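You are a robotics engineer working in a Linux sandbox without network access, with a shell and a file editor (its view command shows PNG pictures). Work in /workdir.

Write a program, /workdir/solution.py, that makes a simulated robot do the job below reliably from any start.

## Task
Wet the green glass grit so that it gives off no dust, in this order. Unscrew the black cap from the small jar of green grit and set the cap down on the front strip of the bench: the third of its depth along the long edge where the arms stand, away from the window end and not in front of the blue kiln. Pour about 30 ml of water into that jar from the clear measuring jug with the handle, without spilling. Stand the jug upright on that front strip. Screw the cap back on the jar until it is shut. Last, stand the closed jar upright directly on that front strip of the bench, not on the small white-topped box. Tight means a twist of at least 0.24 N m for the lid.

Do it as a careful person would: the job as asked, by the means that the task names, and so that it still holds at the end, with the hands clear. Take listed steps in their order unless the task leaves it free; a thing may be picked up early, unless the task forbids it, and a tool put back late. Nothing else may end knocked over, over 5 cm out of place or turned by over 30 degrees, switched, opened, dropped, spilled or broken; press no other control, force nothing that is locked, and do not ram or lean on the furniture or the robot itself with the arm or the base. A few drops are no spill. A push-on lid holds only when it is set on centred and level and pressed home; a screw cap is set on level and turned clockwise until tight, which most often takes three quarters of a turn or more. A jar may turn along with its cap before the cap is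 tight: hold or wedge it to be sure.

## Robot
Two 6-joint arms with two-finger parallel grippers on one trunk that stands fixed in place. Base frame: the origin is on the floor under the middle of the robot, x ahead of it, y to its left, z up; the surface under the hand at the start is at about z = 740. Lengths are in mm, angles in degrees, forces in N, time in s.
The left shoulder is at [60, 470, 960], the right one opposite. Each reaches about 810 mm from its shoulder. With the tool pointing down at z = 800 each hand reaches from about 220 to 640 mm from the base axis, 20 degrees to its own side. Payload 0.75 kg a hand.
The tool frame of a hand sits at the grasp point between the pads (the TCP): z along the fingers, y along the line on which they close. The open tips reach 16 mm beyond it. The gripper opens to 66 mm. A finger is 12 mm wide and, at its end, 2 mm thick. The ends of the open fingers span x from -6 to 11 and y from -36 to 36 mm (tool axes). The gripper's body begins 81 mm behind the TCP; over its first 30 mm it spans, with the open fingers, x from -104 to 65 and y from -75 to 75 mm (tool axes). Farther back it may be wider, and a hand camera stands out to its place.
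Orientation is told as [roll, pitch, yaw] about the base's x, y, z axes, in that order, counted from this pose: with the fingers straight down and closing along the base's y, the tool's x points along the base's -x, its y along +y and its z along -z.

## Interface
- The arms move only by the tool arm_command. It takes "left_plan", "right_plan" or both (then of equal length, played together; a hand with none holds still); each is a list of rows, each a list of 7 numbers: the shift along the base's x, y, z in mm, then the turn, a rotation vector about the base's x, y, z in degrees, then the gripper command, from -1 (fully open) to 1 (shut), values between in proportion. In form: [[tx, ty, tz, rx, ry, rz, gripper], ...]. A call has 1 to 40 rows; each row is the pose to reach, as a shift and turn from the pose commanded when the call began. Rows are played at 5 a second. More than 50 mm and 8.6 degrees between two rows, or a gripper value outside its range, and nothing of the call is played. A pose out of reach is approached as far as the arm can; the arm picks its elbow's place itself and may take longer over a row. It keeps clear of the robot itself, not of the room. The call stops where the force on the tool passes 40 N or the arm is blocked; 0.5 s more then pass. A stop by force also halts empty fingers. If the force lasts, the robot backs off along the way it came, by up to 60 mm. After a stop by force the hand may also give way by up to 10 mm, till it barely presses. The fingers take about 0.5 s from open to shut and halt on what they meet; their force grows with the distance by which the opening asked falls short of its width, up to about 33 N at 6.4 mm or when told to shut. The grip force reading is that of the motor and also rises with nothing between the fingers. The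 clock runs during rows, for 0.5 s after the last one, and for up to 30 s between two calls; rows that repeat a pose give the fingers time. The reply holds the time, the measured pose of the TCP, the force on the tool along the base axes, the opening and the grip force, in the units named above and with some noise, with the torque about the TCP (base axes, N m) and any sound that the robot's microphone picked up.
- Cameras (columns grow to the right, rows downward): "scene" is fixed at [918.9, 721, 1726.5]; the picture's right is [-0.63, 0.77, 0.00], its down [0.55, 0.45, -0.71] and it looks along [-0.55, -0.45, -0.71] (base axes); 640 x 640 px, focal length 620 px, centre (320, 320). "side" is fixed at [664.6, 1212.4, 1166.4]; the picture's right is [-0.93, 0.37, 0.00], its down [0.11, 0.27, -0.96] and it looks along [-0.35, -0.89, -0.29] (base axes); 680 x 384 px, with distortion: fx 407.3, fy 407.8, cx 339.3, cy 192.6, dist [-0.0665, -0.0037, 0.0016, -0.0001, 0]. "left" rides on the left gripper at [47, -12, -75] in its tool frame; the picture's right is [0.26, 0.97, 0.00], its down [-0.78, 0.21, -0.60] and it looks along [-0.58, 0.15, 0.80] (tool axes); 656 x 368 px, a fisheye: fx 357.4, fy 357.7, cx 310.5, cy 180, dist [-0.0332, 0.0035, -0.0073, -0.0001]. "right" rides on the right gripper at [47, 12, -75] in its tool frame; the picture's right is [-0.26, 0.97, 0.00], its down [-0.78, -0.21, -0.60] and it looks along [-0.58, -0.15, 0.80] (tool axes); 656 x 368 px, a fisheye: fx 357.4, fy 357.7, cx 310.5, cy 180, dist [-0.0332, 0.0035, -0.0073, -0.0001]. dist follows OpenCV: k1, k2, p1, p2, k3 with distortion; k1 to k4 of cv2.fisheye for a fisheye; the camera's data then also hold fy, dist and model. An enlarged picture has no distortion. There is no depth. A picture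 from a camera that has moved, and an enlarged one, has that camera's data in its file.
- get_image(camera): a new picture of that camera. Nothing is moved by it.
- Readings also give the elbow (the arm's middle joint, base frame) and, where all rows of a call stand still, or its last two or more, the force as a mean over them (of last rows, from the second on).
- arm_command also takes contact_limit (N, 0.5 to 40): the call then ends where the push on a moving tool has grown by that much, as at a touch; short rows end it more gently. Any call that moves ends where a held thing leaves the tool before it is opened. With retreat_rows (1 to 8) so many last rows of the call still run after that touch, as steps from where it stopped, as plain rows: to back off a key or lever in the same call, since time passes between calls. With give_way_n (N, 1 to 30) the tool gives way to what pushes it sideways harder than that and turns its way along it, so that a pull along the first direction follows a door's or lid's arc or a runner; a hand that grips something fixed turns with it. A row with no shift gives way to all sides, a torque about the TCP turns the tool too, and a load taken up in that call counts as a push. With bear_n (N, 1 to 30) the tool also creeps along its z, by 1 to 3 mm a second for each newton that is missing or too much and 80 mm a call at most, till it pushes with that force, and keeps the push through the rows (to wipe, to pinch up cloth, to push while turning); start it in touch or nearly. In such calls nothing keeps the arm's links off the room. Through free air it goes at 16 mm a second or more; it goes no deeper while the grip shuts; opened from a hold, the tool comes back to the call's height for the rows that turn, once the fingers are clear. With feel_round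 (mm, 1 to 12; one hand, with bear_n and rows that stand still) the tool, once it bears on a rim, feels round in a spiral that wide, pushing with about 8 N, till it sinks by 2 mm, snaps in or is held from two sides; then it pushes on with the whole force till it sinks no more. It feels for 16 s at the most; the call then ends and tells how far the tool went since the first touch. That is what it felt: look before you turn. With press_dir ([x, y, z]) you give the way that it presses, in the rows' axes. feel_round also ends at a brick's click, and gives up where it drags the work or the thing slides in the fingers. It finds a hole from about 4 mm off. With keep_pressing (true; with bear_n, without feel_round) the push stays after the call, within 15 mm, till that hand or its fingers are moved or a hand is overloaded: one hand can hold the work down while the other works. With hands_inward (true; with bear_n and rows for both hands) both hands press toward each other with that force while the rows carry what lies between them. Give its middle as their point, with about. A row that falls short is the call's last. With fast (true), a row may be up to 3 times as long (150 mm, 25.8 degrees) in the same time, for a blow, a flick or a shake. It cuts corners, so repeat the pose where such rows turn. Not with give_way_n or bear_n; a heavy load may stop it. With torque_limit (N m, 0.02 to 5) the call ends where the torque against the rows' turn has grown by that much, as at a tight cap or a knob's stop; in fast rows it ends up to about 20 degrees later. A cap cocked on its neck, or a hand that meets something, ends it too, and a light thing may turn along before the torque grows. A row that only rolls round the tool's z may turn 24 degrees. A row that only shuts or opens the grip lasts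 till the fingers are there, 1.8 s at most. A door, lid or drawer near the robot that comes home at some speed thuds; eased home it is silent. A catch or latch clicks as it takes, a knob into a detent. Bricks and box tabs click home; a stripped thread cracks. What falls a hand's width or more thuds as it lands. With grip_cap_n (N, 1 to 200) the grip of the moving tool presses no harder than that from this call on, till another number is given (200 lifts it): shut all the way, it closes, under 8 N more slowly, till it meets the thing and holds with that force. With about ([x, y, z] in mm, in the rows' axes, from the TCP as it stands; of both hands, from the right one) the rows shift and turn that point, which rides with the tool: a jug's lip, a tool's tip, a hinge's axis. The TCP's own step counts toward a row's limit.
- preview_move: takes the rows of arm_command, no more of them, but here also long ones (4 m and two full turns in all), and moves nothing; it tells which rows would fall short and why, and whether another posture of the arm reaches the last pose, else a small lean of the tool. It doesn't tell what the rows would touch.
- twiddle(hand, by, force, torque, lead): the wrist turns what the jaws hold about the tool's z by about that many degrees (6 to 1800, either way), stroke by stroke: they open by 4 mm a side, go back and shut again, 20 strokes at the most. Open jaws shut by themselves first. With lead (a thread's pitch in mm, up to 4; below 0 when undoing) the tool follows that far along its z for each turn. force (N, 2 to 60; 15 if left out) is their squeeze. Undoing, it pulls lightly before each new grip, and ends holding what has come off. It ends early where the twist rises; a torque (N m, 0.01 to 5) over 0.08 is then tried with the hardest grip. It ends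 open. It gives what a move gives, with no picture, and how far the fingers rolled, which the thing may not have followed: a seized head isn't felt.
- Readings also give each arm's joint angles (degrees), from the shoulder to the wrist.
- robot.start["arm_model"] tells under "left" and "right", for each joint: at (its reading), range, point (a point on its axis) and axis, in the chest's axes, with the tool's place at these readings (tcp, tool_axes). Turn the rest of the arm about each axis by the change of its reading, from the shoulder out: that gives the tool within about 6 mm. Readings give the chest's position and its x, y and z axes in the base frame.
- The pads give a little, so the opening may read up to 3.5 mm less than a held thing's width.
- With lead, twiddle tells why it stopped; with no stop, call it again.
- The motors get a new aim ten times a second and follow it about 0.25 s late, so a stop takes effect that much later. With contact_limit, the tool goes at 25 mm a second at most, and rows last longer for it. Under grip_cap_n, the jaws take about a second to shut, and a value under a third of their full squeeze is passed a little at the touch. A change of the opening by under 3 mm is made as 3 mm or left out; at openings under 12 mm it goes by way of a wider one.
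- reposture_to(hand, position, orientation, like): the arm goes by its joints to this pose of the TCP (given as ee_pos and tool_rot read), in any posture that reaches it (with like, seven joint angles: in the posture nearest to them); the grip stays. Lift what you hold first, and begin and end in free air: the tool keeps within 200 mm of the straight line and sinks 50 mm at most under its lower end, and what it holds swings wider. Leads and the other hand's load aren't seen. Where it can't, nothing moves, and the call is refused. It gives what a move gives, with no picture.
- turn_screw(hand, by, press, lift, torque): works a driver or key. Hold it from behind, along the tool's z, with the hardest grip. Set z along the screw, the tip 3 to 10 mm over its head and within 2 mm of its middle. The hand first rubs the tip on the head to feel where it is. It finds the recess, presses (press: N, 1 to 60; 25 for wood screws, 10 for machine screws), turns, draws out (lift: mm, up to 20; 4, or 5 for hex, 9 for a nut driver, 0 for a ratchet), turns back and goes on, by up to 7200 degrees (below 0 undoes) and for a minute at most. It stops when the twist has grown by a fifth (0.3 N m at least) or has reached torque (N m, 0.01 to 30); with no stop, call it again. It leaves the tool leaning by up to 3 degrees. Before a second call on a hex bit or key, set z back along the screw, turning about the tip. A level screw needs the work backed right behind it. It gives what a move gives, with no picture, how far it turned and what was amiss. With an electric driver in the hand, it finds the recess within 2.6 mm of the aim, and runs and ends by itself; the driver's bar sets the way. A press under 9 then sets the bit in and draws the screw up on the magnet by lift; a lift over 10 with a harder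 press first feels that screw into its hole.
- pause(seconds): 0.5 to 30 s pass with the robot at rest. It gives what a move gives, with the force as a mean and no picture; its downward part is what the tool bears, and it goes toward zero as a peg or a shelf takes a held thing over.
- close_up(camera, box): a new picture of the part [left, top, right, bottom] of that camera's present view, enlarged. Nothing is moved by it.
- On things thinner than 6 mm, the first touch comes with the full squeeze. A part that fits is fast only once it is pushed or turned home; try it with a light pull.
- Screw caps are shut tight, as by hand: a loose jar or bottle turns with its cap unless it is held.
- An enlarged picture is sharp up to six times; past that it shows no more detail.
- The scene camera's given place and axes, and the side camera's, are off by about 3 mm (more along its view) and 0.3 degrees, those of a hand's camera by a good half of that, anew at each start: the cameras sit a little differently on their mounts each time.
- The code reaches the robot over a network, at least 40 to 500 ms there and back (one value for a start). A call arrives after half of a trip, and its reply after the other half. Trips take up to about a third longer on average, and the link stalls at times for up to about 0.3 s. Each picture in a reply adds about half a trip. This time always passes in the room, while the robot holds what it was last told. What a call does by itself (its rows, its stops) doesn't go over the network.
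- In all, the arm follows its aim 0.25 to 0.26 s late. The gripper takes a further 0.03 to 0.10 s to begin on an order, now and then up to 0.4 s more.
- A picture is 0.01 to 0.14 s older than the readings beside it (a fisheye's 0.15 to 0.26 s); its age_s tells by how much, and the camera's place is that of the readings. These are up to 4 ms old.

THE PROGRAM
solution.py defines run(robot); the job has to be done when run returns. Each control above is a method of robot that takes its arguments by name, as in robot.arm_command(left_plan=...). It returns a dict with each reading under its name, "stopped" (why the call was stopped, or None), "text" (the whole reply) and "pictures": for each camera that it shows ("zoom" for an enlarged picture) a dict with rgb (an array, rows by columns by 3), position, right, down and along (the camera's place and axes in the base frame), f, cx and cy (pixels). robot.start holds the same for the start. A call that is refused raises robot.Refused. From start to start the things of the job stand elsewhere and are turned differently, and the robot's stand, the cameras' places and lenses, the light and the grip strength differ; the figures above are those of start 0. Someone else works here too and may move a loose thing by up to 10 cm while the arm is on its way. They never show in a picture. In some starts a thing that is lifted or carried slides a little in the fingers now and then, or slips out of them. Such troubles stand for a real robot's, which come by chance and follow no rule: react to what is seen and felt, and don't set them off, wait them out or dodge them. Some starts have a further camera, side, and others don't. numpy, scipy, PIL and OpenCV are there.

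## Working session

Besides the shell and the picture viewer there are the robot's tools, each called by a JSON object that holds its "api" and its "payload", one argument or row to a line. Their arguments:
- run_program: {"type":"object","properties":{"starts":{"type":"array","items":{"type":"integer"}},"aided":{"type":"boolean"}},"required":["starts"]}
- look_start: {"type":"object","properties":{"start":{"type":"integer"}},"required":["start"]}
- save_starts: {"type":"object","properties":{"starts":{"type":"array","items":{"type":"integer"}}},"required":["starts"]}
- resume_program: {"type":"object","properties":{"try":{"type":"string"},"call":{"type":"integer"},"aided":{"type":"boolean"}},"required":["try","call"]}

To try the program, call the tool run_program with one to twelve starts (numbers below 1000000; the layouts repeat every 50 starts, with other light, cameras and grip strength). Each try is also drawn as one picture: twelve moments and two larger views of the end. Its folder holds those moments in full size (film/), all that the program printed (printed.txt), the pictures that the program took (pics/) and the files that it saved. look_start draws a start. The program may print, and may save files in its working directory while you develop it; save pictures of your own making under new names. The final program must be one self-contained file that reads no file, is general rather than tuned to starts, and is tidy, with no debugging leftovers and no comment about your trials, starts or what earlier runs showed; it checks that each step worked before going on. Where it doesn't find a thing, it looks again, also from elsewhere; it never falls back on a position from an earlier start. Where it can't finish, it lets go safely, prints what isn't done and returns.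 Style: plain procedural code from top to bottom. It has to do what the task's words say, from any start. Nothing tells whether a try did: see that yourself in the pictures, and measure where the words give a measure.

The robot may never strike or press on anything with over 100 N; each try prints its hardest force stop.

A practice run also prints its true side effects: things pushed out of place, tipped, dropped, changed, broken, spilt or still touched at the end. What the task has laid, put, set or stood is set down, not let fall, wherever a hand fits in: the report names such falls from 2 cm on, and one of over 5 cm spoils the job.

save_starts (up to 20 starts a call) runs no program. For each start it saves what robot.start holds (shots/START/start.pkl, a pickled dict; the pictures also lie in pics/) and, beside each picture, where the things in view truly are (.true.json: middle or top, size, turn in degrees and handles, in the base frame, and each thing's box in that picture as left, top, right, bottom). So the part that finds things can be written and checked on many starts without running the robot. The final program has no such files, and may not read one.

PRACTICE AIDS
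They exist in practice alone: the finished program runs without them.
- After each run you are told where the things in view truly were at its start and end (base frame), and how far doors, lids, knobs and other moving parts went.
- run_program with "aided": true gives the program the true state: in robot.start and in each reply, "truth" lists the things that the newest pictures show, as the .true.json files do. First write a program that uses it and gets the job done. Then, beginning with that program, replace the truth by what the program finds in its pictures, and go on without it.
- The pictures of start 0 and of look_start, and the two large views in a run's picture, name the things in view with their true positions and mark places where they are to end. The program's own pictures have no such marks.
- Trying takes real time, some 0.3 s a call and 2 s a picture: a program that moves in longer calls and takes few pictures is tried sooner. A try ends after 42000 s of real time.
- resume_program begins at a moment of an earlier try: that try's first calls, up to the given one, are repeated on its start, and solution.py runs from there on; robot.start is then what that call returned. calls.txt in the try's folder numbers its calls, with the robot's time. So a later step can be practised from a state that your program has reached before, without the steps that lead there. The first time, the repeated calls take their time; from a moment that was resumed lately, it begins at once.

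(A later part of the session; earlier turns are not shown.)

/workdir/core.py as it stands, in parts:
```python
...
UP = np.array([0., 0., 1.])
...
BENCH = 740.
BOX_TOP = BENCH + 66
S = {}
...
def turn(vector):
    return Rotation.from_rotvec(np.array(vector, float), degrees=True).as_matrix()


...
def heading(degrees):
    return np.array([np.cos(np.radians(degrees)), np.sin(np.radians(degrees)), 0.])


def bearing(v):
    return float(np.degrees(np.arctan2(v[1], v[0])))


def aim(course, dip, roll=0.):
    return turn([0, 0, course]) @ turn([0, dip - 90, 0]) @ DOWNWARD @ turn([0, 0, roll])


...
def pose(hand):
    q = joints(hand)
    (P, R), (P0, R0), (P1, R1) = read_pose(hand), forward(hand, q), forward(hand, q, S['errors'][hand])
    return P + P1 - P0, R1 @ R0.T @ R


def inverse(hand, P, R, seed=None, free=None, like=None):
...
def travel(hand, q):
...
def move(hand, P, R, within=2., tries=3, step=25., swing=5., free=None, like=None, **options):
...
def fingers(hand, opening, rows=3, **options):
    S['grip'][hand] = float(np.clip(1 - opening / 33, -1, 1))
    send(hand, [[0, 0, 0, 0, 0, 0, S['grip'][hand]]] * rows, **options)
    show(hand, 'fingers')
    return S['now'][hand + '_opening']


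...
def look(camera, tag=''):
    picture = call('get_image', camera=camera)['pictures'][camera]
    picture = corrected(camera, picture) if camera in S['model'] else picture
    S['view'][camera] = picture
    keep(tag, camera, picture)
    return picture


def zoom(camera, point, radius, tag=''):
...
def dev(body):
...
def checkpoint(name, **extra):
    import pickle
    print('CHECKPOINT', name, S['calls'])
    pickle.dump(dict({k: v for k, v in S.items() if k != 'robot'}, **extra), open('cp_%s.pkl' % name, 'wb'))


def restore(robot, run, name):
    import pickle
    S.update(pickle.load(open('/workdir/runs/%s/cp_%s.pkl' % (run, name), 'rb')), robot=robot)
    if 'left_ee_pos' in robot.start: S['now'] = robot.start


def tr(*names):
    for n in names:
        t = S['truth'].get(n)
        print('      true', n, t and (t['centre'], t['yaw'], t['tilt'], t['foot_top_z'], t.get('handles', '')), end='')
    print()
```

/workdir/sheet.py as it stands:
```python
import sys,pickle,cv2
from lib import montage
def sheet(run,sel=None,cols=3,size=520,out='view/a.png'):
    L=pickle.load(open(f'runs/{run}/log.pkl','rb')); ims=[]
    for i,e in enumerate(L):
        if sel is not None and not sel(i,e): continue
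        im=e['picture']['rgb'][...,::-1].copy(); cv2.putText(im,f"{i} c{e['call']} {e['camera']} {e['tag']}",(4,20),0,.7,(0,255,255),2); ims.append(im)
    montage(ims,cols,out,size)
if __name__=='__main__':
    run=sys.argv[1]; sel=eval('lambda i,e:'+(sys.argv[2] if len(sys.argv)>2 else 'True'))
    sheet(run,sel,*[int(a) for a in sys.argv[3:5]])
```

```bash
cd /workdir && cat runs/010_start34/out.txt && python3 sheet.py 010_start34 True 3 520
```

```text
 19  33.2 r roll [ 379.7 -152.4  888. ]  q [  44.4   24.    90.3    1.4   65.4 -149.4] F [-7.6, -9.4, 1.7] [0.13, -0.25, 0.0] o 42.6
      true lid ([380.0, -153.0, 880.0], -148.0, 3, [872.0, 888.0], '')      true green frit jar ([378.0, -152.0, 843.0], -90.0, 4, [804.0, 882.0], '')
 20  34.0 r  [ 379.  -152.8  889.8]  q [  44.4   24.    90.     1.5   66.3 -149.7] F [-6.6, -9.4, -3.2] [0.27, -0.45, 0.01] o 42.6
 20  34.0 l  [ 377.5 -153.1  840.2]  q [  61.4   53.7   73.5  -25.1  -17.4 -159.4] F [-4.4, 5.1, 3.3] [-0.01, -0.16, 0.06] o 48.5
      true lid ([379.0, -154.0, 882.0], -148.0, 3, [874.0, 890.0], '')      true green frit jar ([377.0, -153.0, 843.0], -90.0, 4, [805.0, 882.0], '')
 22  34.9 r  [ 377.7 -153.3  893. ]  q [  44.4   24.    89.4    1.6   67.6 -149.7] F [-5.0, -8.4, -6.2] [0.32, -0.3, -0.02] o 42.6
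 22  34.9 l  [ 376.7 -153.5  840.6]  q [  61.5   53.7   73.5  -25.2  -17.4 -158.9] F [-3.7, 4.8, 3.7] [0.08, -0.08, 0.04] o 48.5
      true lid ([377.0, -154.0, 885.0], -148.0, 4, [877.0, 893.0], '')      true green frit jar ([376.0, -153.0, 844.0], -90.0, 3, [805.0, 882.0], '')
 24  35.7 r  [ 376.5 -152.6  897.3]  q [  44.5   24.    88.5    1.7   69.2 -149.7] F [-3.6, -4.6, -6.1] [0.23, -0.43, 0.02] o 42.6
 24  35.7 l  [ 376.9 -153.5  840.6]  q [  61.5   53.7   73.5  -25.2  -17.4 -158.7] F [-3.6, 4.2, 1.7] [0.07, -0.07, -0.1] o 48.5
      true lid ([376.0, -154.0, 889.0], -148.0, 4, [881.0, 898.0], '')      true green frit jar ([376.0, -153.0, 844.0], -90.0, 4, [805.0, 882.0], '')
 26  36.6 r  [ 376.5 -151.6  902.3]  q [  44.6   24.    87.5    1.7   70.6 -149.7] F [-2.5, -3.5, -6.9] [0.22, -0.35, 0.02] o 42.6
 26  36.6 l  [ 377.2 -153.3  840.6]  q [  61.4   53.7   73.5  -25.2  -17.4 -158.6] F [-2.2, 4.0, 2.1] [-0.01, -0.13, -0.05] o 48.5
      true lid ([376.0, -153.0, 894.0], -148.0, 5, [886.0, 903.0], '')      true green frit jar ([376.0, -153.0, 844.0], -90.0, 4, [805.0, 882.0], '')
 28  37.7 r move [ 379.8 -150.8  943. ] err [ 0.2  1.5 -5.1] [-0.3  0.3  0.4] q [  44.5   20.9   84.2    1.4   75.1 -149.6] F [0.0, 1.3, -8.0] [0.34, -0.18, -0.08] o 42.6
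      true lid ([380.0, -151.0, 936.0], -148.0, 3, [928.0, 944.0], '')      true green frit jar ([377.0, -153.0, 844.0], -90.0, 4, [805.0, 882.0], '')
 31  39.9 r move [ 379.  -312.8  940.4] err [-1.   2.2 12.4] [ 1.  -0.3 -0. ] q [  25.3    3.4  109.8    2.1   66.  -168.8] F [14.1, 7.7, -0.2] [-0.25, 0.33, 0.03] o 42.6
 32  41.9 r move [ 381.8 -315.5  787.3] err [ 1.8 -0.5 12.3] [ 1.  -1.7 -0.4] q [  25.1   20.9  120.5    1.6   36.6 -168.5] F [3.6, 0.4, 5.9] [-0.1, 0.36, -0.04] o 42.6
 33  42.7 r move [ 375.8 -318.7  772.9] err [-4.2 -3.7 -2.1] [-0.2  0.2 -0.1] q [  25.1   23.2  120.5    1.3   36.4 -168.5] F [-8.3, -6.0, 4.8] [-0.09, 0.37, -0.09] o 42.6
 34  43.9 r move [ 378.7 -316.4  757.3] err [-1.3 -1.4  5.3] [-0.2  0.2  0.7] q [  25.3   26.1  119.6    1.2   34.5 -169.1] F [-24.3, -13.2, 25.6] [0.68, -0.23, 0.09] o 42.2
      true lid ([378.0, -317.0, 751.0], -147.0, 3, [743.0, 758.0], '')
   >> arm_command ['stops so far: 1, the hardest at 40 N', 'stopped in row 2 (right hand): the force on the tool passed its limit at 40 N (the readings are from after the stop); the commanded pose is now the measured one']
 35  44.8 r  [ 378.7 -316.4  757.5]  q [  25.2   26.1  119.6    1.3   34.6 -169.6] F [3.2, 1.1, 3.6] [0.25, -0.18, 0.14] o 42.2
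      true lid ([378.0, -318.0, 751.0], -147.0, 3, [743.0, 758.0], '')
   >> arm_command ['stops so far: 1, the hardest at 40 N']
 36  46.0 r  [ 378.6 -316.4  757.5]  q [  25.2   26.1  119.6    1.4   34.5 -169.7] F [-1.2, -0.6, 7.6] [-0.08, 0.39, 0.13] o 42.2
      true lid ([378.0, -317.0, 751.0], -147.0, 3, [743.0, 758.0], '')
   >> arm_command ['stops so far: 1, the hardest at 40 N']
 37  47.2 r  [ 378.7 -316.4  757.4]  q [  25.2   26.1  119.6    1.4   34.5 -169.8] F [-4.4, -3.0, 14.1] [0.06, 0.52, 0.08] o 42.2
      true lid ([378.0, -317.0, 751.0], -147.0, 3, [743.0, 758.0], '')
   >> arm_command ['stops so far: 1, the hardest at 40 N']
 38  48.3 r  [ 379.  -316.5  757.2]  q [  25.2   26.1  119.6    1.4   34.3 -170.1] F [-7.5, -4.4, 23.3] [0.17, 0.6, 0.24] o 42.2
      true lid ([378.0, -318.0, 751.0], -146.0, 3, [743.0, 758.0], '')
   >> arm_command ['stops so far: 1, the hardest at 40 N']
 39  49.7 r fingers [ 381.9 -325.6  758. ]  q [  24.1   26.   119.8    0.1   34.4 -170.3] F [-4.9, -15.7, 27.0] [0.58, 0.67, 0.24] o 63.7
      true lid ([378.0, -319.0, 746.0], -147.0, 0, [740.0, 753.0], '')
   >> arm_command ['right hand out of reach, approached as far as the arm can: row 5 (row 5: joint 6 at its end (1 is at the shoulder); short by 25.0 mm and 3.0 degrees)', 'stops so far: 1, the hardest at 40 N']
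 41  51.4 r move [ 374.3 -313.5  836. ] err [  -5.7    1.5 -164. ] [-0.9  1.4  8. ] q [  26.2   14.8  117.4    0.9   49.4 -175.3] F [-1.0, -0.6, -9.7] [0.26, -0.38, -0.09] o 66.0
   >> arm_command ['stops so far: 1, the hardest at 40 N']
 42  52.8 l fingers [ 378.4 -153.3  840.8]  q [  61.3   53.7   73.4  -25.1  -17.5 -158.5] F [1.5, -3.7, 1.7] [0.39, 0.03, 0.08] o 66.0
   >> arm_command ['stops so far: 1, the hardest at 40 N']
 43  54.4 l move [348.5 -77.  885.3] err [ -0.2  -4.3 -11.4] [ 0.9  0.6 -0.9] q [  59.6   35.9   98.8  -24.   -23.9 -161.2] F [7.4, -15.7, -8.5] [0.34, 0.15, 0.16] o 66.0
      true green frit jar ([375.0, -152.0, 842.0], -90.0, 0, [806.0, 879.0], '')
   >> arm_command ['stops so far: 1, the hardest at 40 N']
 45  56.5 l move [ 352.8  -71.6 1031.9] err [ 4.2  1.1 -4.8] [ 0.2 -0.   5.7] q [  61.7   19.9   93.8  -34.9   -2.6 -145.6] F [4.0, 2.5, -7.0] [-0.29, -0.06, -0.16] o 66.0
CHECKPOINT open 45
```

View /workdir/view/a.png

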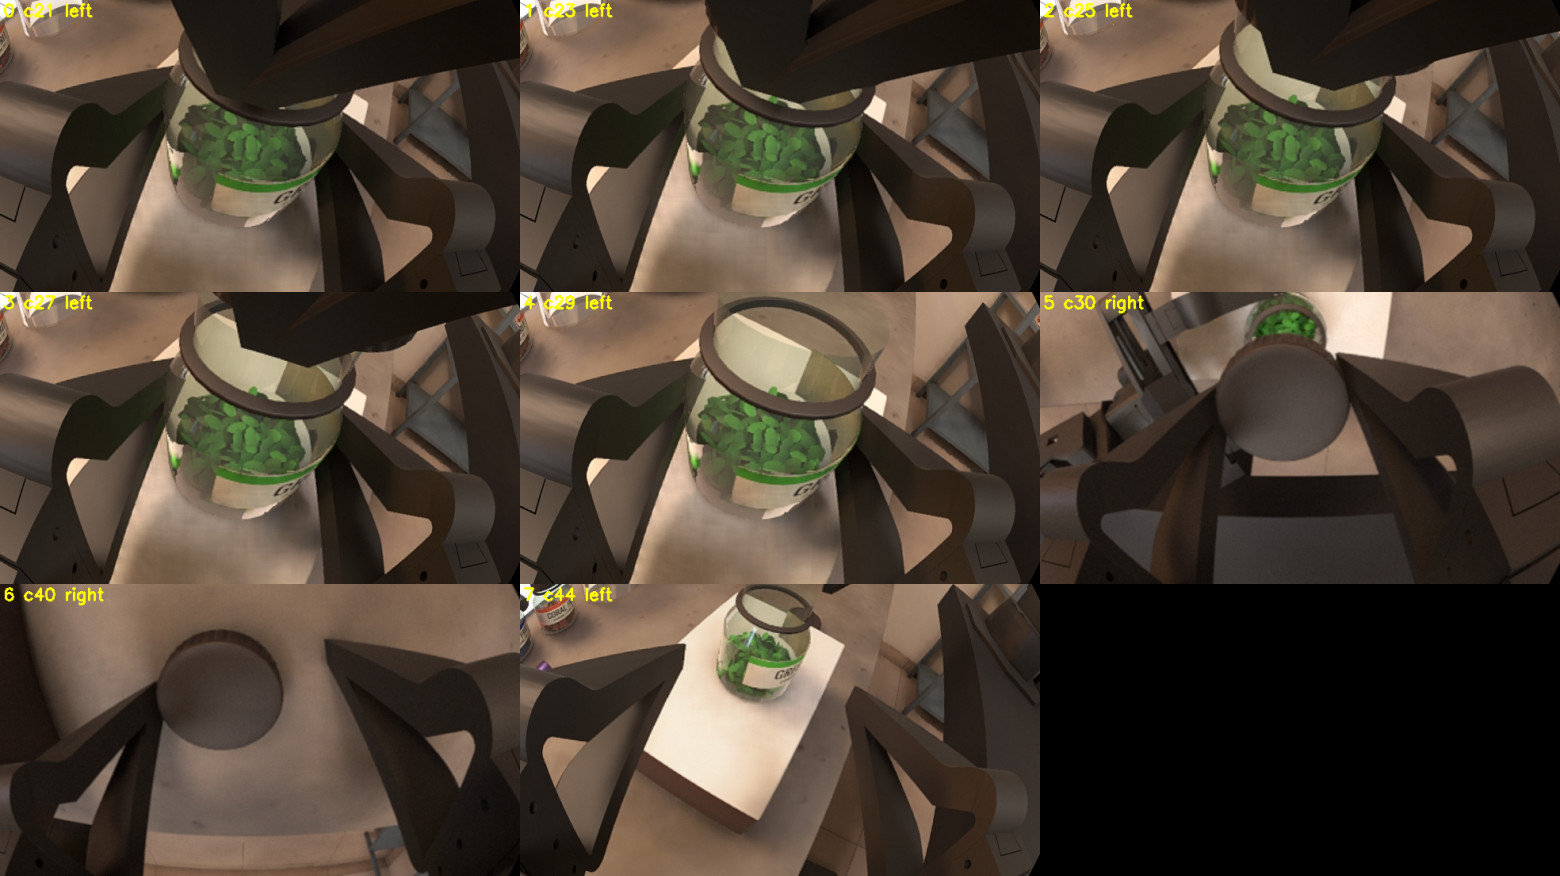

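```bash
cd /workdir
cat > solution.py <<'EOF'
import sys; sys.path.insert(0,'/workdir')
from core import *
def run(robot):
    restore(robot,'010_start34','open'); dev(body)
def body():
    jar=np.array([375,-152,BOX_TOP]); J=S['J']
    print(J)
    sh={'left':np.array([60,470,0]),'right':np.array([60,-470,0])}
    cr=bearing(jar-sh['right']); cl=bearing(jar-sh['left'])
    P,R=pose('right')
    move('right',P+[0,0,120],R,tries=1,free=UP)
    R=aim(cr,40,0); V=jar+[0,0,60]-130*R[:,2]
    q,m=inverse('right',V,R,seed=np.array([45,10,100,0,0,0.])); print(q,m)
    travel('right',q); look('right'); zoom('right',jar+[0,0,40],60)
    h=heading(J['yaw']); axis=np.array([*J['centre'][:2],BENCH])-14*h
    G=axis+95*h+[0,0,95]
    R=aim(J['yaw']-90,0,0)
    P=pose('left')[0]
    q,m=inverse('left',G-90*R[:,2]+[0,0,170],aim(J['yaw']-90,20,0),seed=np.array([10,0,100,0,-10,0.])); print(q,m)
    for d in (0,10,20,30):
        print(d,inverse('left',G-70*aim(J['yaw']-90,d,0)[:,2],aim(J['yaw']-90,d,0),seed=q),inverse('left',G,aim(J['yaw']-90,d,0),seed=q))
    travel('left',q); look('left'); look('scene')
    checkpoint('pre',axis=axis,h=h)
EOF
```

```text
(no output)
```

{"api": "resume_program", "payload": {
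  "try": "010_start34",
  "call": 45,
  "aided": true
}}

```text
start 34: the program ran to its end; ended at 73 s after 7 calls; force stops 1, the hardest at 40 N; side effects: none; picture: runs/011_start34/film.png
truly, at the start (base frame, mm): green frit jar middle [380.0, -150.0, 842.0], turned -90.0 degrees; lid middle [380.0, -150.0, 876.0], turned -90.0 degrees; bench front strip top [400.0, 150.0, 740.0], turned -90.0 degrees; measuring jug middle [433.0, 250.0, 812.0], turned 62.0 degrees; dark lens box middle [380.0, -150.0, 773.0], turned -90.0 degrees; ultraviolet lamp slider middle [555.0, -29.0, 769.0], slid to -0.0 (shut 0.0, open 8.0); lid middle [635.0, -145.0, 810.0], turned -90.0 degrees; ultraviolet hand lamp middle [555.0, -27.0, 754.0], turned -90.0 degrees; lid middle [650.0, -80.0, 810.0], turned -90.0 degrees; quench jar middle [625.0, -230.0, 790.0], turned -90.0 degrees; coral frit jar middle [635.0, -145.0, 776.0], turned -90.0 degrees
truly, at the end (base frame, mm): green frit jar middle [376.0, -151.0, 842.0], turned -90.0 degrees; lid middle [379.0, -322.0, 746.0], turned -149.0 degrees; bench front strip top [400.0, 150.0, 740.0], turned -90.0 degrees; measuring jug middle [433.0, 250.0, 812.0], turned 62.0 degrees; dark lens box middle [381.0, -150.0, 773.0], turned -90.0 degrees; lighter button middle [555.0, 237.0, 761.0], slid to -0.0 (shut 0.0, open 6.0); spark lighter middle [555.0, 207.0, 750.0], turned -90.0 degrees; coral base on its handle middle [574.0, 541.0, 767.0], turned -90.0 degrees; cobalt rod end middle [576.0, -335.0, 747.0], turned -100.0 degrees; quench jar middle [625.0, -230.0, 790.0], turned -90.0 degrees; ultraviolet lamp slider middle [555.0, -29.0, 769.0], slid to -0.0 (shut 0.0, open 8.0); lid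 middle [635.0, -145.0, 810.0], turned -90.0 degrees; scrap glass tin middle [600.0, -335.0, 770.0], turned -90.0 degrees; glass mashing tweezers middle [600.0, 225.0, 748.0], turned -90.0 degrees; sea green rod end middle [592.0, -335.0, 747.0], turned -92.0 degrees; ultraviolet hand lamp middle [555.0, -27.0, 754.0], turned -90.0 degrees
truly, parts that move: ultraviolet lamp slider slides from 0 (shut) to 8 (open) mm: -0 at the start, -0 to -0 on the way, -0 at the end; kiln rod flap turns from 0 (shut) to 120 (open) degrees: -0 at the start, -0 to -0 on the way, -0 at the end; kiln door turns from 0 (shut) to 92 (open) degrees: 0 at the start, 0 to 0 on the way, 0 at the end; lighter button slides from 0 (shut) to 6 (open) mm: -0 at the start, -0 to -0 on the way, -0 at the end
```

```bash
cd /workdir && cat runs/011_start34/out.txt && python3 sheet.py 011_start34 True 2 640
```

```text
{'name': 'measuring jug', 'centre': [433.0, 250.0, 812.0], 'size': [173.0, 120.0, 145.0], 'yaw': 62.0, 'tilt': 0, 'foot_top_z': [740.0, 885.0], 'handles': [[471.0, 321.0, 820.0]]}
   >> arm_command ['stops so far: 1, the hardest at 40 N']
 46  58.7 r move [ 377.8 -310.5  954.9] err [ 2.1  2.7 -2.8] [-0.2 -0.2 -5. ] q [  26.5    3.7  106.5    0.7   71.2 -170.1] F [0.4, 0.7, -9.4] [0.06, -0.43, 0.01] o 65.7
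[ 44.5 -19.3 148.   21.4   0.9 -20. ] 2.7877313036421844e-09
   >> arm_command ['stops so far: 1, the hardest at 40 N']
 47  64.9 r travel [ 307.7 -222.5  956.1]  q [ 44.6 -19.5 144.3   0.    8.5   1.5] F [10.9, 9.0, -0.1] [-0.26, 0.34, -0.04] o 65.7
[  7.1 -23.5 152.3 -51.8 -27.2  41.1] 2.100791415869785e-10
0 (array([   7. ,   42.7,  150. ,  -22.8, -100. ,   -4.1]), 12.955151213975839) (array([ 13.7,  44.3, 137.8, -15.1, -92.8,   0.1]), 2.1910787510167598e-07)
10 (array([  8.5,  33.2, 153.6, -20.1, -87.2,  -1.7]), 2.728787945958406e-11) (array([ 13.9,  36.1, 140.1, -15.2, -77.2,   1.5]), 7.976618519306344e-08)
20 (array([  9.7,  19.3, 154. , -20.2, -64.4,   3. ]), 1.1881073536185734e-10) (array([ 14.4,  28.5, 140.3, -15.9, -59.9,   3.7]), 1.434363893550092e-12)
30 (array([ 11.5,   8.5, 150.7, -23.6, -41.2,   9.9]), 2.657415406514713e-10) (array([ 15.2,  22.2, 138.4, -18.1, -42.1,   7.3]), 3.694882869629484e-10)
   >> arm_command ['stops so far: 1, the hardest at 40 N']
 50  72.4 l travel [ 394.8  364.4 1030.2]  q [  7.7 -27.4 146.5 -80.3 -20.1  71.1] F [13.7, -4.5, 1.1] [0.11, 0.03, 0.36] o 66.0
CHECKPOINT pre 52
```

View /workdir/view/a.png

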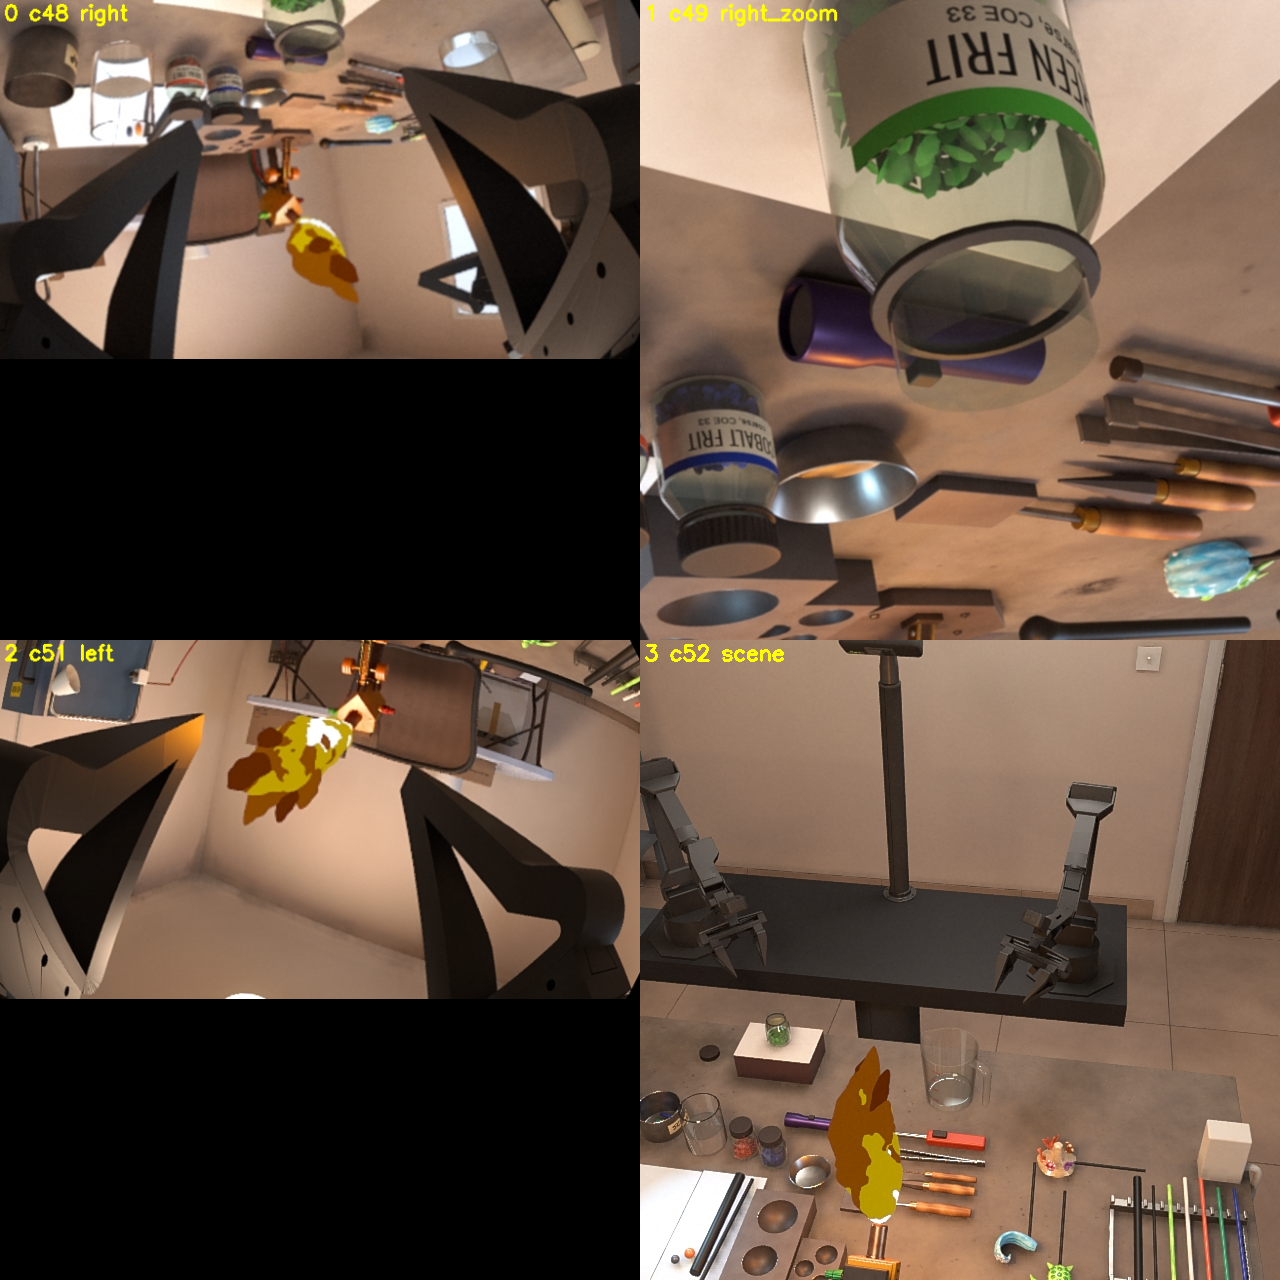

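```bash
cd /workdir && cat > solution.py <<'EOF'
import sys; sys.path.insert(0,'/workdir')
from core import *
def run(robot):
    restore(robot,'011_start34','pre'); dev(body)
def body():
    jar=np.array([376,-151,BOX_TOP]); J=S['J']; axis=S['axis']; h=S['h']
    sh={'left':np.array([60,470,0]),'right':np.array([60,-470,0])}
    cr=bearing(jar-sh['right']); cl=bearing(jar-sh['left'])
    R=aim(cr,62,0); V=jar+[0,0,85]-110*heading(cr)
    q,m=inverse('right',V,R,seed=np.array([45,10,100,0,30,0.])); print(q,m)
    travel('right',q); look('right'); zoom('right',jar+[0,0,50],70)
    G=axis+95*h+[0,0,98]
    R=aim(J['yaw']-90,10,0); z=R[:,2]
    q,m=inverse('left',G-70*z+[0,0,40],R,seed=np.array([8.5,33.2,153.6,-20.1,-87.2,-1.7])); print(q,m)
    travel('left',q); fingers('left',36)
    move('left',G-50*z,R); look('left')
    move('left',G+4*z,R,step=12); look('left')
    fingers('left',0,rows=6); look('left'); tr('measuring jug')
    checkpoint('handle',axis=axis,h=h)
    move('left',G+4*z+[0,0,60],R,tries=1,step=12); look('left'); look('scene'); tr('measuring jug'); zoom('scene',G,150)
    move('left',G+4*z+[0,0,160],R,tries=1); look('scene'); tr('measuring jug'); zoom('scene',G+[0,0,100],150)
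    checkpoint('lifted',axis=axis,h=h)
EOF
```

```text
(no output)
```

{"api": "resume_program", "payload": {
  "try": "011_start34",
  "call": 52,
  "aided": true
}}

```text
start 34: the program ran to its end; ended at 88 s after 19 calls; force stops 0; side effects: water jug is still touched; picture: runs/012_start34/film.png
truly, at the start (base frame, mm): green frit jar middle [380.0, -150.0, 842.0], turned -90.0 degrees; lid middle [380.0, -150.0, 876.0], turned -90.0 degrees; bench front strip top [400.0, 150.0, 740.0], turned -90.0 degrees; measuring jug middle [433.0, 250.0, 812.0], turned 62.0 degrees; dark lens box middle [380.0, -150.0, 773.0], turned -90.0 degrees; ultraviolet lamp slider middle [555.0, -29.0, 769.0], slid to -0.0 (shut 0.0, open 8.0); lid middle [635.0, -145.0, 810.0], turned -90.0 degrees; ultraviolet hand lamp middle [555.0, -27.0, 754.0], turned -90.0 degrees; lid middle [650.0, -80.0, 810.0], turned -90.0 degrees; quench jar middle [625.0, -230.0, 790.0], turned -90.0 degrees; coral frit jar middle [635.0, -145.0, 776.0], turned -90.0 degrees
truly, at the end (base frame, mm): green frit jar middle [376.0, -151.0, 842.0], turned -90.0 degrees; lid middle [379.0, -322.0, 746.0], turned -149.0 degrees; bench front strip top [400.0, 150.0, 740.0], turned -90.0 degrees; measuring jug middle [434.0, 247.0, 962.0], turned 60.0 degrees; dark lens box middle [381.0, -150.0, 773.0], turned -90.0 degrees; lighter button middle [555.0, 237.0, 761.0], slid to -0.0 (shut 0.0, open 6.0); spark lighter middle [555.0, 207.0, 750.0], turned -90.0 degrees; glass mashing tweezers middle [600.0, 225.0, 748.0], turned -90.0 degrees; tungsten pick middle [645.0, 240.0, 747.0], turned -90.0 degrees; tweezer arm middle [612.0, 203.0, 748.0], turned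 to -0.0 degrees (shut 0.0, open 5.0); coral base on its handle middle [574.0, 541.0, 767.0], turned -90.0 degrees; graphite reamer middle [675.0, 237.0, 749.0], turned -90.0 degrees; cobalt rod end middle [576.0, -335.0, 747.0], turned -100.0 degrees; sea green rod end middle [592.0, -335.0, 747.0], turned -92.0 degrees; scrap glass tin middle [600.0, -335.0, 770.0], turned -90.0 degrees; quench jar middle [625.0, -230.0, 790.0], turned -90.0 degrees
truly, parts that move: ultraviolet lamp slider slides from 0 (shut) to 8 (open) mm: -0 at the start, -0 to -0 on the way, -0 at the end; kiln rod flap turns from 0 (shut) to 120 (open) degrees: -0 at the start, -0 to -0 on the way, -0 at the end; kiln door turns from 0 (shut) to 92 (open) degrees: 0 at the start, 0 to 0 on the way, 0 at the end; lighter button slides from 0 (shut) to 6 (open) mm: -0 at the start, -0 to -0 on the way, -0 at the end; tweezer arm turns from 0 (shut) to 5 (open) degrees: -0 at the start, -0 to -0 on the way, -0 at the end
```

```bash
cd /workdir && grep -v 'stops so far: 1, the hardest at 40 N..$' runs/012_start34/out.txt && python3 sheet.py 012_start34 'e["camera"]!="scene"' 3 520
```

```text
[ 44.7  -7.9 139.9   1.9  19.6  -0.5] 2.631870718441749e-09
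 53  74.1 r travel [ 295.6 -230.4  896.4]  q [ 45.   -9.6 140.7   1.3  19.3   0.4] F [-9.9, -8.4, -0.5] [0.23, -0.3, 0.01] o 65.7
[  8.5  19.6 156.2 -20.8 -76.8   2.1] 3.110524537316592e-13
 56  77.1 l travel [410.3 353.2 899.8]  q [  8.2  17.3 156.3 -21.7 -75.6   2.7] F [6.1, -1.4, 7.4] [0.16, 0.31, -0.08] o 66.0
 57  78.5 l fingers [409.6 354.3 898.5]  q [  8.1  17.9 156.5 -21.4 -76.3   2.2] F [4.3, -2.5, 9.3] [0.11, 0.38, 0.11] o 36.0
 58  79.7 l move [422.3 346.5 842.6] err [-5.3  1.9 -4.1] [-0.1  1.   0.2] q [ 10.1  33.3 150.9 -18.5 -84.   -0.2] F [-4.8, 2.8, 11.4] [0.17, 0.36, -0.11] o 36.0
 59  80.5 l move [427.4 344.3 845. ] err [-0.2 -0.3 -1.7] [-0.2 -0.   0.2] q [ 10.6  33.5 150.  -17.9 -84.2  -0.3] F [-5.7, 2.6, 7.1] [-0.07, -0.06, -0.1] o 36.0
 61  82.2 l move [475.3 321.  838.3] err [0.8 1.3 1. ] [ 0.3 -0.5 -0.2] q [ 13.8  35.7 139.5 -15.4 -76.4   1.4] F [-7.5, 3.7, 10.6] [-0.13, -0.3, -0.16] o 36.0
 63  84.3 l fingers [475.8 320.4 837.7]  q [ 14.   35.8 139.3 -15.1 -76.3   2.5] F [-6.0, 4.0, 9.8] [-0.1, 0.39, -0.29] o 6.3
      true measuring jug ([434.0, 248.0, 813.0], 61.0, 0, [740.0, 885.0], [[473.0, 318.0, 820.0]])
CHECKPOINT handle 64
 65  86.0 l move [474.3 319.2 882.2] err [ -0.2  -0.5 -15.1] [ 2.2  0.3 -0.3] q [ 14.3  23.9 141.9 -15.8 -65.8   2.6] F [9.1, -2.0, -17.0] [0.11, -0.5, 0.07] o 6.3
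      true measuring jug ([433.0, 249.0, 851.0], 60.0, 5, [771.0, 931.0], [[472.0, 318.0, 864.0]])
 69  87.9 l move [474.3 318.7 992.2] err [-0.2 -1.  -5.1] [ 0.4  0.9 -0.5] q [ 14.    0.2 140.4 -23.1 -42.3  15. ] F [-2.0, -0.3, -15.7] [0.03, -0.43, -0.01] o 6.3
      true measuring jug ([434.0, 247.0, 962.0], 60.0, 3, [885.0, 1040.0], [[473.0, 317.0, 974.0]])
CHECKPOINT lifted 71
```

View /workdir/view/a.png

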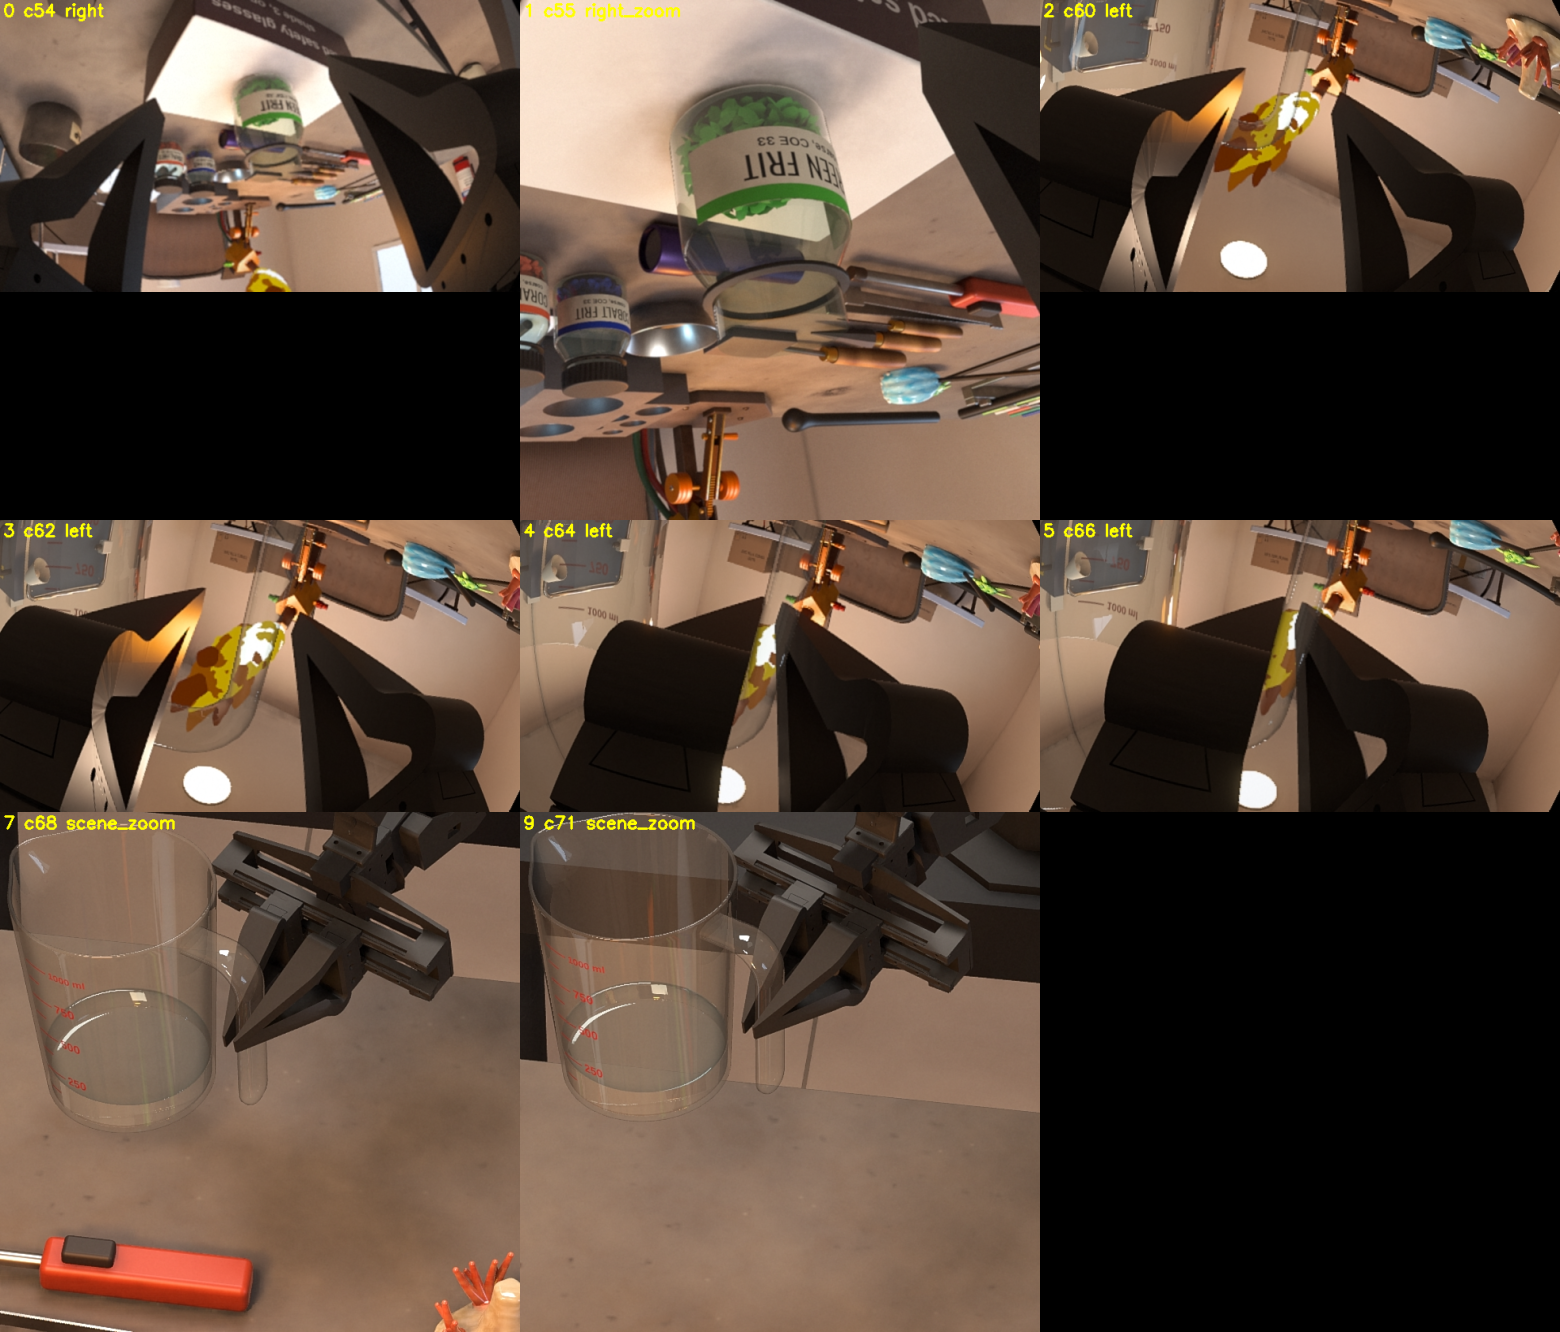

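```bash
cd /workdir && cat >> core.py <<'EOF'


def offline(run, name=None):
    import pickle
    np.set_printoptions(precision=1, suppress=True, linewidth=250)
    S.update(pickle.load(open('/workdir/runs/%s/%s.pkl' % (run, 'cp_' + name if name else 'state'), 'rb')))
EOF
cat > t1.py <<'EOF'
from core import *
offline('012_start34','handle')
P,R=pose('left'); h=heading(61); axis=np.array([434,248,BENCH])-14*h
Rj=turn([0,0,61])
rel=Rj.T@R; grip=Rj.T@(P-axis); print(grip,rel)
lip=np.array([-71,0,144.3])
for jar in ([376,-151],[330,-100],[430,-200]):
  for psi in (bearing(np.r_[jar,0]-[60,470,0])+96+d for d in (0,10,-10)):
    print(jar,psi)
    q=np.array([45,20,100,0,-30,0.])
    for th,dz in ((0,200),(20,160),(40,110),(55,60),(65,30),(75,12),(85,12)):
        J=turn([0,0,psi])@turn([0,-th,0])
        L=np.r_[jar,879+dz]
        q,m=inverse('left',L+J@(grip-lip),J@rel,seed=q); print('   ',th,L+J@(grip-lip),q,round(m,1), 'low',(L+J@(np.array([-50,0,0])-lip))[2])
jar=np.array([376,-151,806.])
for b in (80,100,120):
    R=aim(b,62,0); V=jar+[0,0,85]-110*heading(b)
    print(b,inverse('right',V,R,seed=np.array([45,10,100,0,30,0.])))
EOF
python3 t1.py
```

```text
[97.6 -1.5 97.7] [[-0.   1.   0. ]
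 [ 0.2  0.  -1. ]
 [-1.  -0.  -0.2]]
[376, -151] 32.969571782083115
    0 [ 518.2  -60.5 1032.4] [ 47.   36.7  73.4 -44.3 -14.6  42.5] 0.0 low 934.7
    20 [ 523.1  -57.4 1052.9] [ 47.6  35.3  72.4 -32.8 -11.2  11.9] 0.0 low 910.5847778304325
    40 [ 510.3  -65.7 1061.7] [ 50.4  34.5  73.6   0.6 -12.1 -40.4] 0.0 low 891.9583266613488
    55 [ 489.9  -78.8 1050.4] [ 53.8  35.2  76.   17.2 -18.1 -70.8] 0.0 low 873.4351131646129
    65 [ 472.   -90.5 1042.1] [ 56.5  36.1  77.3  23.2 -22.7 -85.9] 0.0 low 867.0486483585868
    75 [ 451.2 -104.  1041.8] [  59.5   36.7   77.6   28.5  -26.4 -100.3] 0.0 low 873.9368541437767
    85 [ 428.1 -119.  1054.9] [  62.7   36.5   76.5   34.5  -28.4 -115.8] 0.0 low 899.3435149814396
[376, -151] 42.969571782083115
    0 [ 500.4  -37.2 1032.4] [ 50.7  30.9  83.7  16.7 -16.2 -14.8] 0.0 low 934.7
    20 [ 504.6  -33.2 1052.9] [ 51.4  29.6  82.3  33.5 -16.3 -50.9] 0.0 low 910.5847778304325
    40 [ 493.4  -43.6 1061.7] [ 54.3  30.   81.4  45.6 -21.  -82. ] 0.0 low 891.9583266613488
    55 [ 475.7  -60.2 1050.4] [ 57.8  32.2  81.4  47.4 -27.4 -97.4] 0.0 low 873.4351131646129
    65 [ 460.   -74.7 1042.1] [  60.5   34.2   80.7   48.5  -31.8 -107.6] 0.0 low 867.0486483585868
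    75 [ 441.9  -91.7 1041.8] [  63.5   35.9   78.9   50.9  -35.2 -119.4] 0.0 low 873.9368541437767
    85 [ 421.7 -110.4 1054.9] [  66.5   37.    75.6   55.   -37.3 -133.7] 0.0 low 899.3435149814396
[376, -151] 22.969571782083115
    0 [ 531.8  -86.6 1032.4] [ 44.3  44.9  58.4 -84.9 -23.   81.1] 0.0 low 934.7
    20 [ 537.1  -84.3 1052.9] [ 44.9  43.4  57.8 -86.1 -19.2  63.3] 0.0 low 910.5847778304325
    40 [ 523.1  -90.3 1061.7] [ 47.4  41.1  61.7 -68.  -15.1  26.1] 0.0 low 891.9583266613488
    55 [ 500.7  -99.7 1050.4] [ 50.4  40.1  67.2 -35.2 -15.9 -21. ] 0.0 low 873.4351131646129
    65 [ 481.1 -108.1 1042.1] [ 52.9  39.7  70.7 -17.6 -18.9 -48. ] 0.0 low 867.0486483585868
    75 [ 458.2 -117.8 1041.8] [ 55.8  39.   73.3  -5.9 -21.8 -69. ] 0.0 low 873.9368541437767
    85 [ 432.8 -128.5 1054.9] [ 58.9  37.5  74.6   3.  -23.2 -87.1] 0.0 low 899.3435149814396
[330, -100] 31.346175941946697
    0 [ 474.7  -13.6 1032.4] [ 46.2  25.3  93.3 -33.9 -22.6  30.6] 0.0 low 934.7
    20 [ 479.7  -10.6 1052.9] [ 46.9  23.6  92.4 -25.4 -19.5   3.5] 0.0 low 910.5847778304325
    40 [ 466.6  -18.5 1061.7] [ 50.1  22.7  93.5  -5.8 -20.4 -34.5] 0.0 low 891.9583266613488
    55 [ 445.9  -31.1 1050.4] [ 53.9  23.8  95.9   8.1 -26.  -61.8] 0.0 low 873.4351131646129
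    65 [ 427.7  -42.2 1042.1] [ 57.1  24.8  97.1  14.8 -30.5 -77.1] 0.0 low 867.0486483585868
    75 [ 406.5  -55.1 1041.8] [ 60.5  25.4  97.5  20.7 -34.1 -91.7] 0.0 low 873.9368541437767
    85 [ 383.   -69.5 1054.9] [  64.2   25.    96.6   26.7  -35.8 -106.9] 0.0 low 899.3435149814396
[330, -100] 41.3461759419467
    0 [ 457.5   10.3 1032.4] [ 50.3  20.1 101.8   5.9 -23.1  -4.5] 0.0 low 934.7
    20 [ 461.9   14.1 1052.9] [ 51.1  18.5 100.6  18.  -22.  -35.5] 0.0 low 910.5847778304325
    40 [ 450.4    4.  1061.7] [ 54.5  18.7 100.   31.2 -25.9 -67.1] 0.0 low 891.9583266613488
    55 [ 432.2  -12.  1050.4] [ 58.6  21.  100.3  36.4 -32.6 -85.3] 0.0 low 873.4351131646129
    65 [ 416.2  -26.1 1042.1] [ 61.7  23.1 100.   39.1 -37.4 -96.6] 0.0 low 867.0486483585868
    75 [ 397.5  -42.6 1041.8] [  65.1   24.8   98.6   42.5  -41.1 -108.9] 0.0 low 873.9368541437767
    85 [ 376.9  -60.7 1054.9] [  68.6   25.5   95.9   47.   -43.2 -123.1] 0.0 low 899.3435149814396
[330, -100] 21.346175941946697
    0 [ 487.6  -40.  1032.4] [ 43.4  32.   81.8 -64.6 -28.3  58.1] 0.0 low 934.7
    20 [ 492.9  -37.9 1052.9] [ 44.   30.2  81.3 -61.9 -24.6  36.8] 0.0 low 910.5847778304325
    40 [ 478.7  -43.5 1061.7] [ 46.8  28.3  84.3 -46.2 -22.4   2.6] 0.0 low 891.9583266613488
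    55 [ 456.1  -52.3 1050.4] [ 50.2  27.9  88.8 -26.4 -25.  -31. ] 0.0 low 873.4351131646129
    65 [ 436.2  -60.1 1042.1] [ 53.   27.9  91.8 -15.3 -28.2 -51.2] 0.0 low 867.0486483585868
    75 [ 413.1  -69.1 1041.8] [ 56.3  27.5  94.   -6.6 -31.  -68.8] 0.0 low 873.9368541437767
    85 [ 387.5  -79.1 1054.9] [ 59.8  25.9  95.1   0.7 -32.1 -84.9] 0.0 low 899.3435149814396
[430, -200] 34.909183651147835
    0 [ 569.1 -104.7 1032.4] [  46.9   53.4   42.2 -123.5  -10.   123. ] 0.0 low 934.7
    20 [ 573.8 -101.4 1052.9] [  47.5   52.7   40.4 -151.7   -8.5  131.6] 0.0 low 910.5847778304325
    40 [ 561.3 -110.2 1061.7] [  49.3   51.2   43.4 -170.    -3.8  130.4] 6.5 low 891.9583266613488
    55 [ 541.4 -124.  1050.4] [  53.    51.5   46.  -110.5    5.3   56.5] 0.0 low 873.4351131646129
    65 [ 523.9 -136.3 1042.1] [  55.4   51.9   47.8 -123.5    9.8   59.9] 0.0 low 867.0486483585868
    75 [ 503.5 -150.5 1041.8] [  58.    52.4   48.  -124.5   13.6   51.3] 0.0 low 873.9368541437767
    85 [ 481.  -166.2 1054.9] [  60.8   52.7   46.2 -119.4   16.1   36.2] 0.0 low 899.3435149814396
[430, -200] 44.909183651147835
    0 [ 550.4  -82.  1032.4] [ 50.3  44.7  58.7  62.2  -8.  -60.4] 0.0 low 934.7
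    20 [ 554.5  -78.  1052.9] [  50.9   44.    56.8   82.   -11.2 -100. ] 0.0 low 910.5847778304325
    40 [ 543.7  -88.7 1061.7] [  53.5   44.7   55.2   80.9  -16.7 -118.6] 0.0 low 891.9583266613488
    55 [ 526.6 -105.8 1050.4] [  56.6   46.9   54.7   73.1  -21.9 -125. ] 0.0 low 873.4351131646129
    65 [ 511.4 -120.9 1042.1] [  59.    49.    53.3   70.2  -25.6 -131.8] 0.0 low 867.0486483585868
    75 [ 493.8 -138.5 1041.8] [  61.5   51.3   50.2   70.9  -28.7 -142.5] 0.0 low 873.9368541437767
    85 [ 474.3 -157.9 1054.9] [  64.2   53.6   44.5   75.5  -30.9 -157.9] 0.0 low 899.3435149814396
[430, -200] 24.909183651147835
    0 [ 583.5 -130.3 1032.4] [  44.8   65.    20.3 -128.1  -24.7  127.8] 14.8 low 934.7
    20 [ 588.8 -127.9 1052.9] [  45.2   65.    17.3 -137.5  -23.3  117.7] 15.0 low 910.5847778304325
    40 [ 574.9 -134.3 1061.7] [  47.3   65.    16.5 -145.5  -20.   106. ] 7.6 low 891.9583266613488
    55 [ 552.9 -144.5 1050.4] [  50.    62.    25.6 -138.9  -11.5   84.1] 0.0 low 873.4351131646129
    65 [ 533.5 -153.5 1042.1] [ 52.2  58.6  34.9 -92.4  -5.2  27.6] 0.0 low 867.0486483585868
    75 [ 511.  -164.  1041.8] [ 54.7  56.5  40.2 -12.   -6.1 -62.5] 0.0 low 873.9368541437767
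    85 [ 486.  -175.6 1054.9] [ 57.5  54.5  42.7  14.7  -8.5 -98.9] 0.0 low 899.3435149814396
80 (array([ 22.1,   2.3, 127.6,  38.7,  40.2, -84.1]), 1.2747725511835318e-08)
100 (array([  17.9,   12.8,  112.8,   35.5,   55. , -101.4]), 1.922432808653918e-12)
120 (array([  18.3,   24.1,   94.8,   30.5,   69.4, -113.4]), 7.825389978136027e-08)
```

```bash
cd /workdir && sed -i "s/extra = \[l for l in reply\['text'\].split('\\\\n') if not l.startswith(std) and 'joints allow' not in l\]/extra = [l for l in reply['text'].split('\\\\n') if not l.startswith(std) and 'joints allow' not in l and 'stops so far' not in l]/" core.py && grep -n "stops so far" core.py; cat > solution.py <<'EOF'
import sys; sys.path.insert(0,'/workdir')
from core import *
def run(robot):
    restore(robot,'012_start34','lifted'); dev(body)
def body():
    jar=np.array([376,-151,BOX_TOP])
    R=aim(100,62,0); V=jar+[0,0,85]-150*heading(100)
    q,m=inverse('right',V,R,seed=np.array([18,10,110,35,55,-100.])); print(q,m)
    P,R0=pose('right'); move('right',P+[-20,-40,30],R0,tries=1)
    travel('right',q); look('right'); zoom('right',jar+[0,0,55],75)
    grip=np.array([97.6,-1.5,97.7]); rel=turn([0,2.5,0])@aim(-90,10,0); lip=np.array([-71,0,144.3])
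    psi=43.
    def target(th,dz):
        J=turn([0,0,psi])@turn([0,-th,0]); L=np.r_[jar[:2],879+dz]+5*heading(psi)
        return L+J@(grip-lip),J@rel
    q,m=inverse('left',*target(0,200),seed=np.array([50,30,83,16,-16,-15.])); print(q,m)
    travel('left',q); tr('measuring jug')
    for th,dz in ((20,160),(40,110),(55,60),(62,30),(66,18)):
        move('left',*target(th,dz),tries=1); tr('measuring jug','green frit jar')
    look('right'); look('scene'); zoom('scene',jar+[40,40,130],150)
    checkpoint('tilted')
    for th in np.arange(68,84.1,1):
        move('left',*target(th,15),tries=1); tr('measuring jug','green frit jar')
        look('right',str(th)); zoom('right',jar+[0,0,55],75,str(th))
        if th in (74,78): look('scene'); zoom('scene',jar+[40,40,130],150)
        if th>=80: break
    move('left',*target(66,20),tries=1)
    zoom('right',jar+[0,0,40],45); look('scene'); zoom('scene',jar+[0,0,40],60)
EOF
```

```text
92:        extra = [l for l in reply['text'].split('\n') if not l.startswith(std) and 'joints allow' not in l and 'stops so far' not in l]
```

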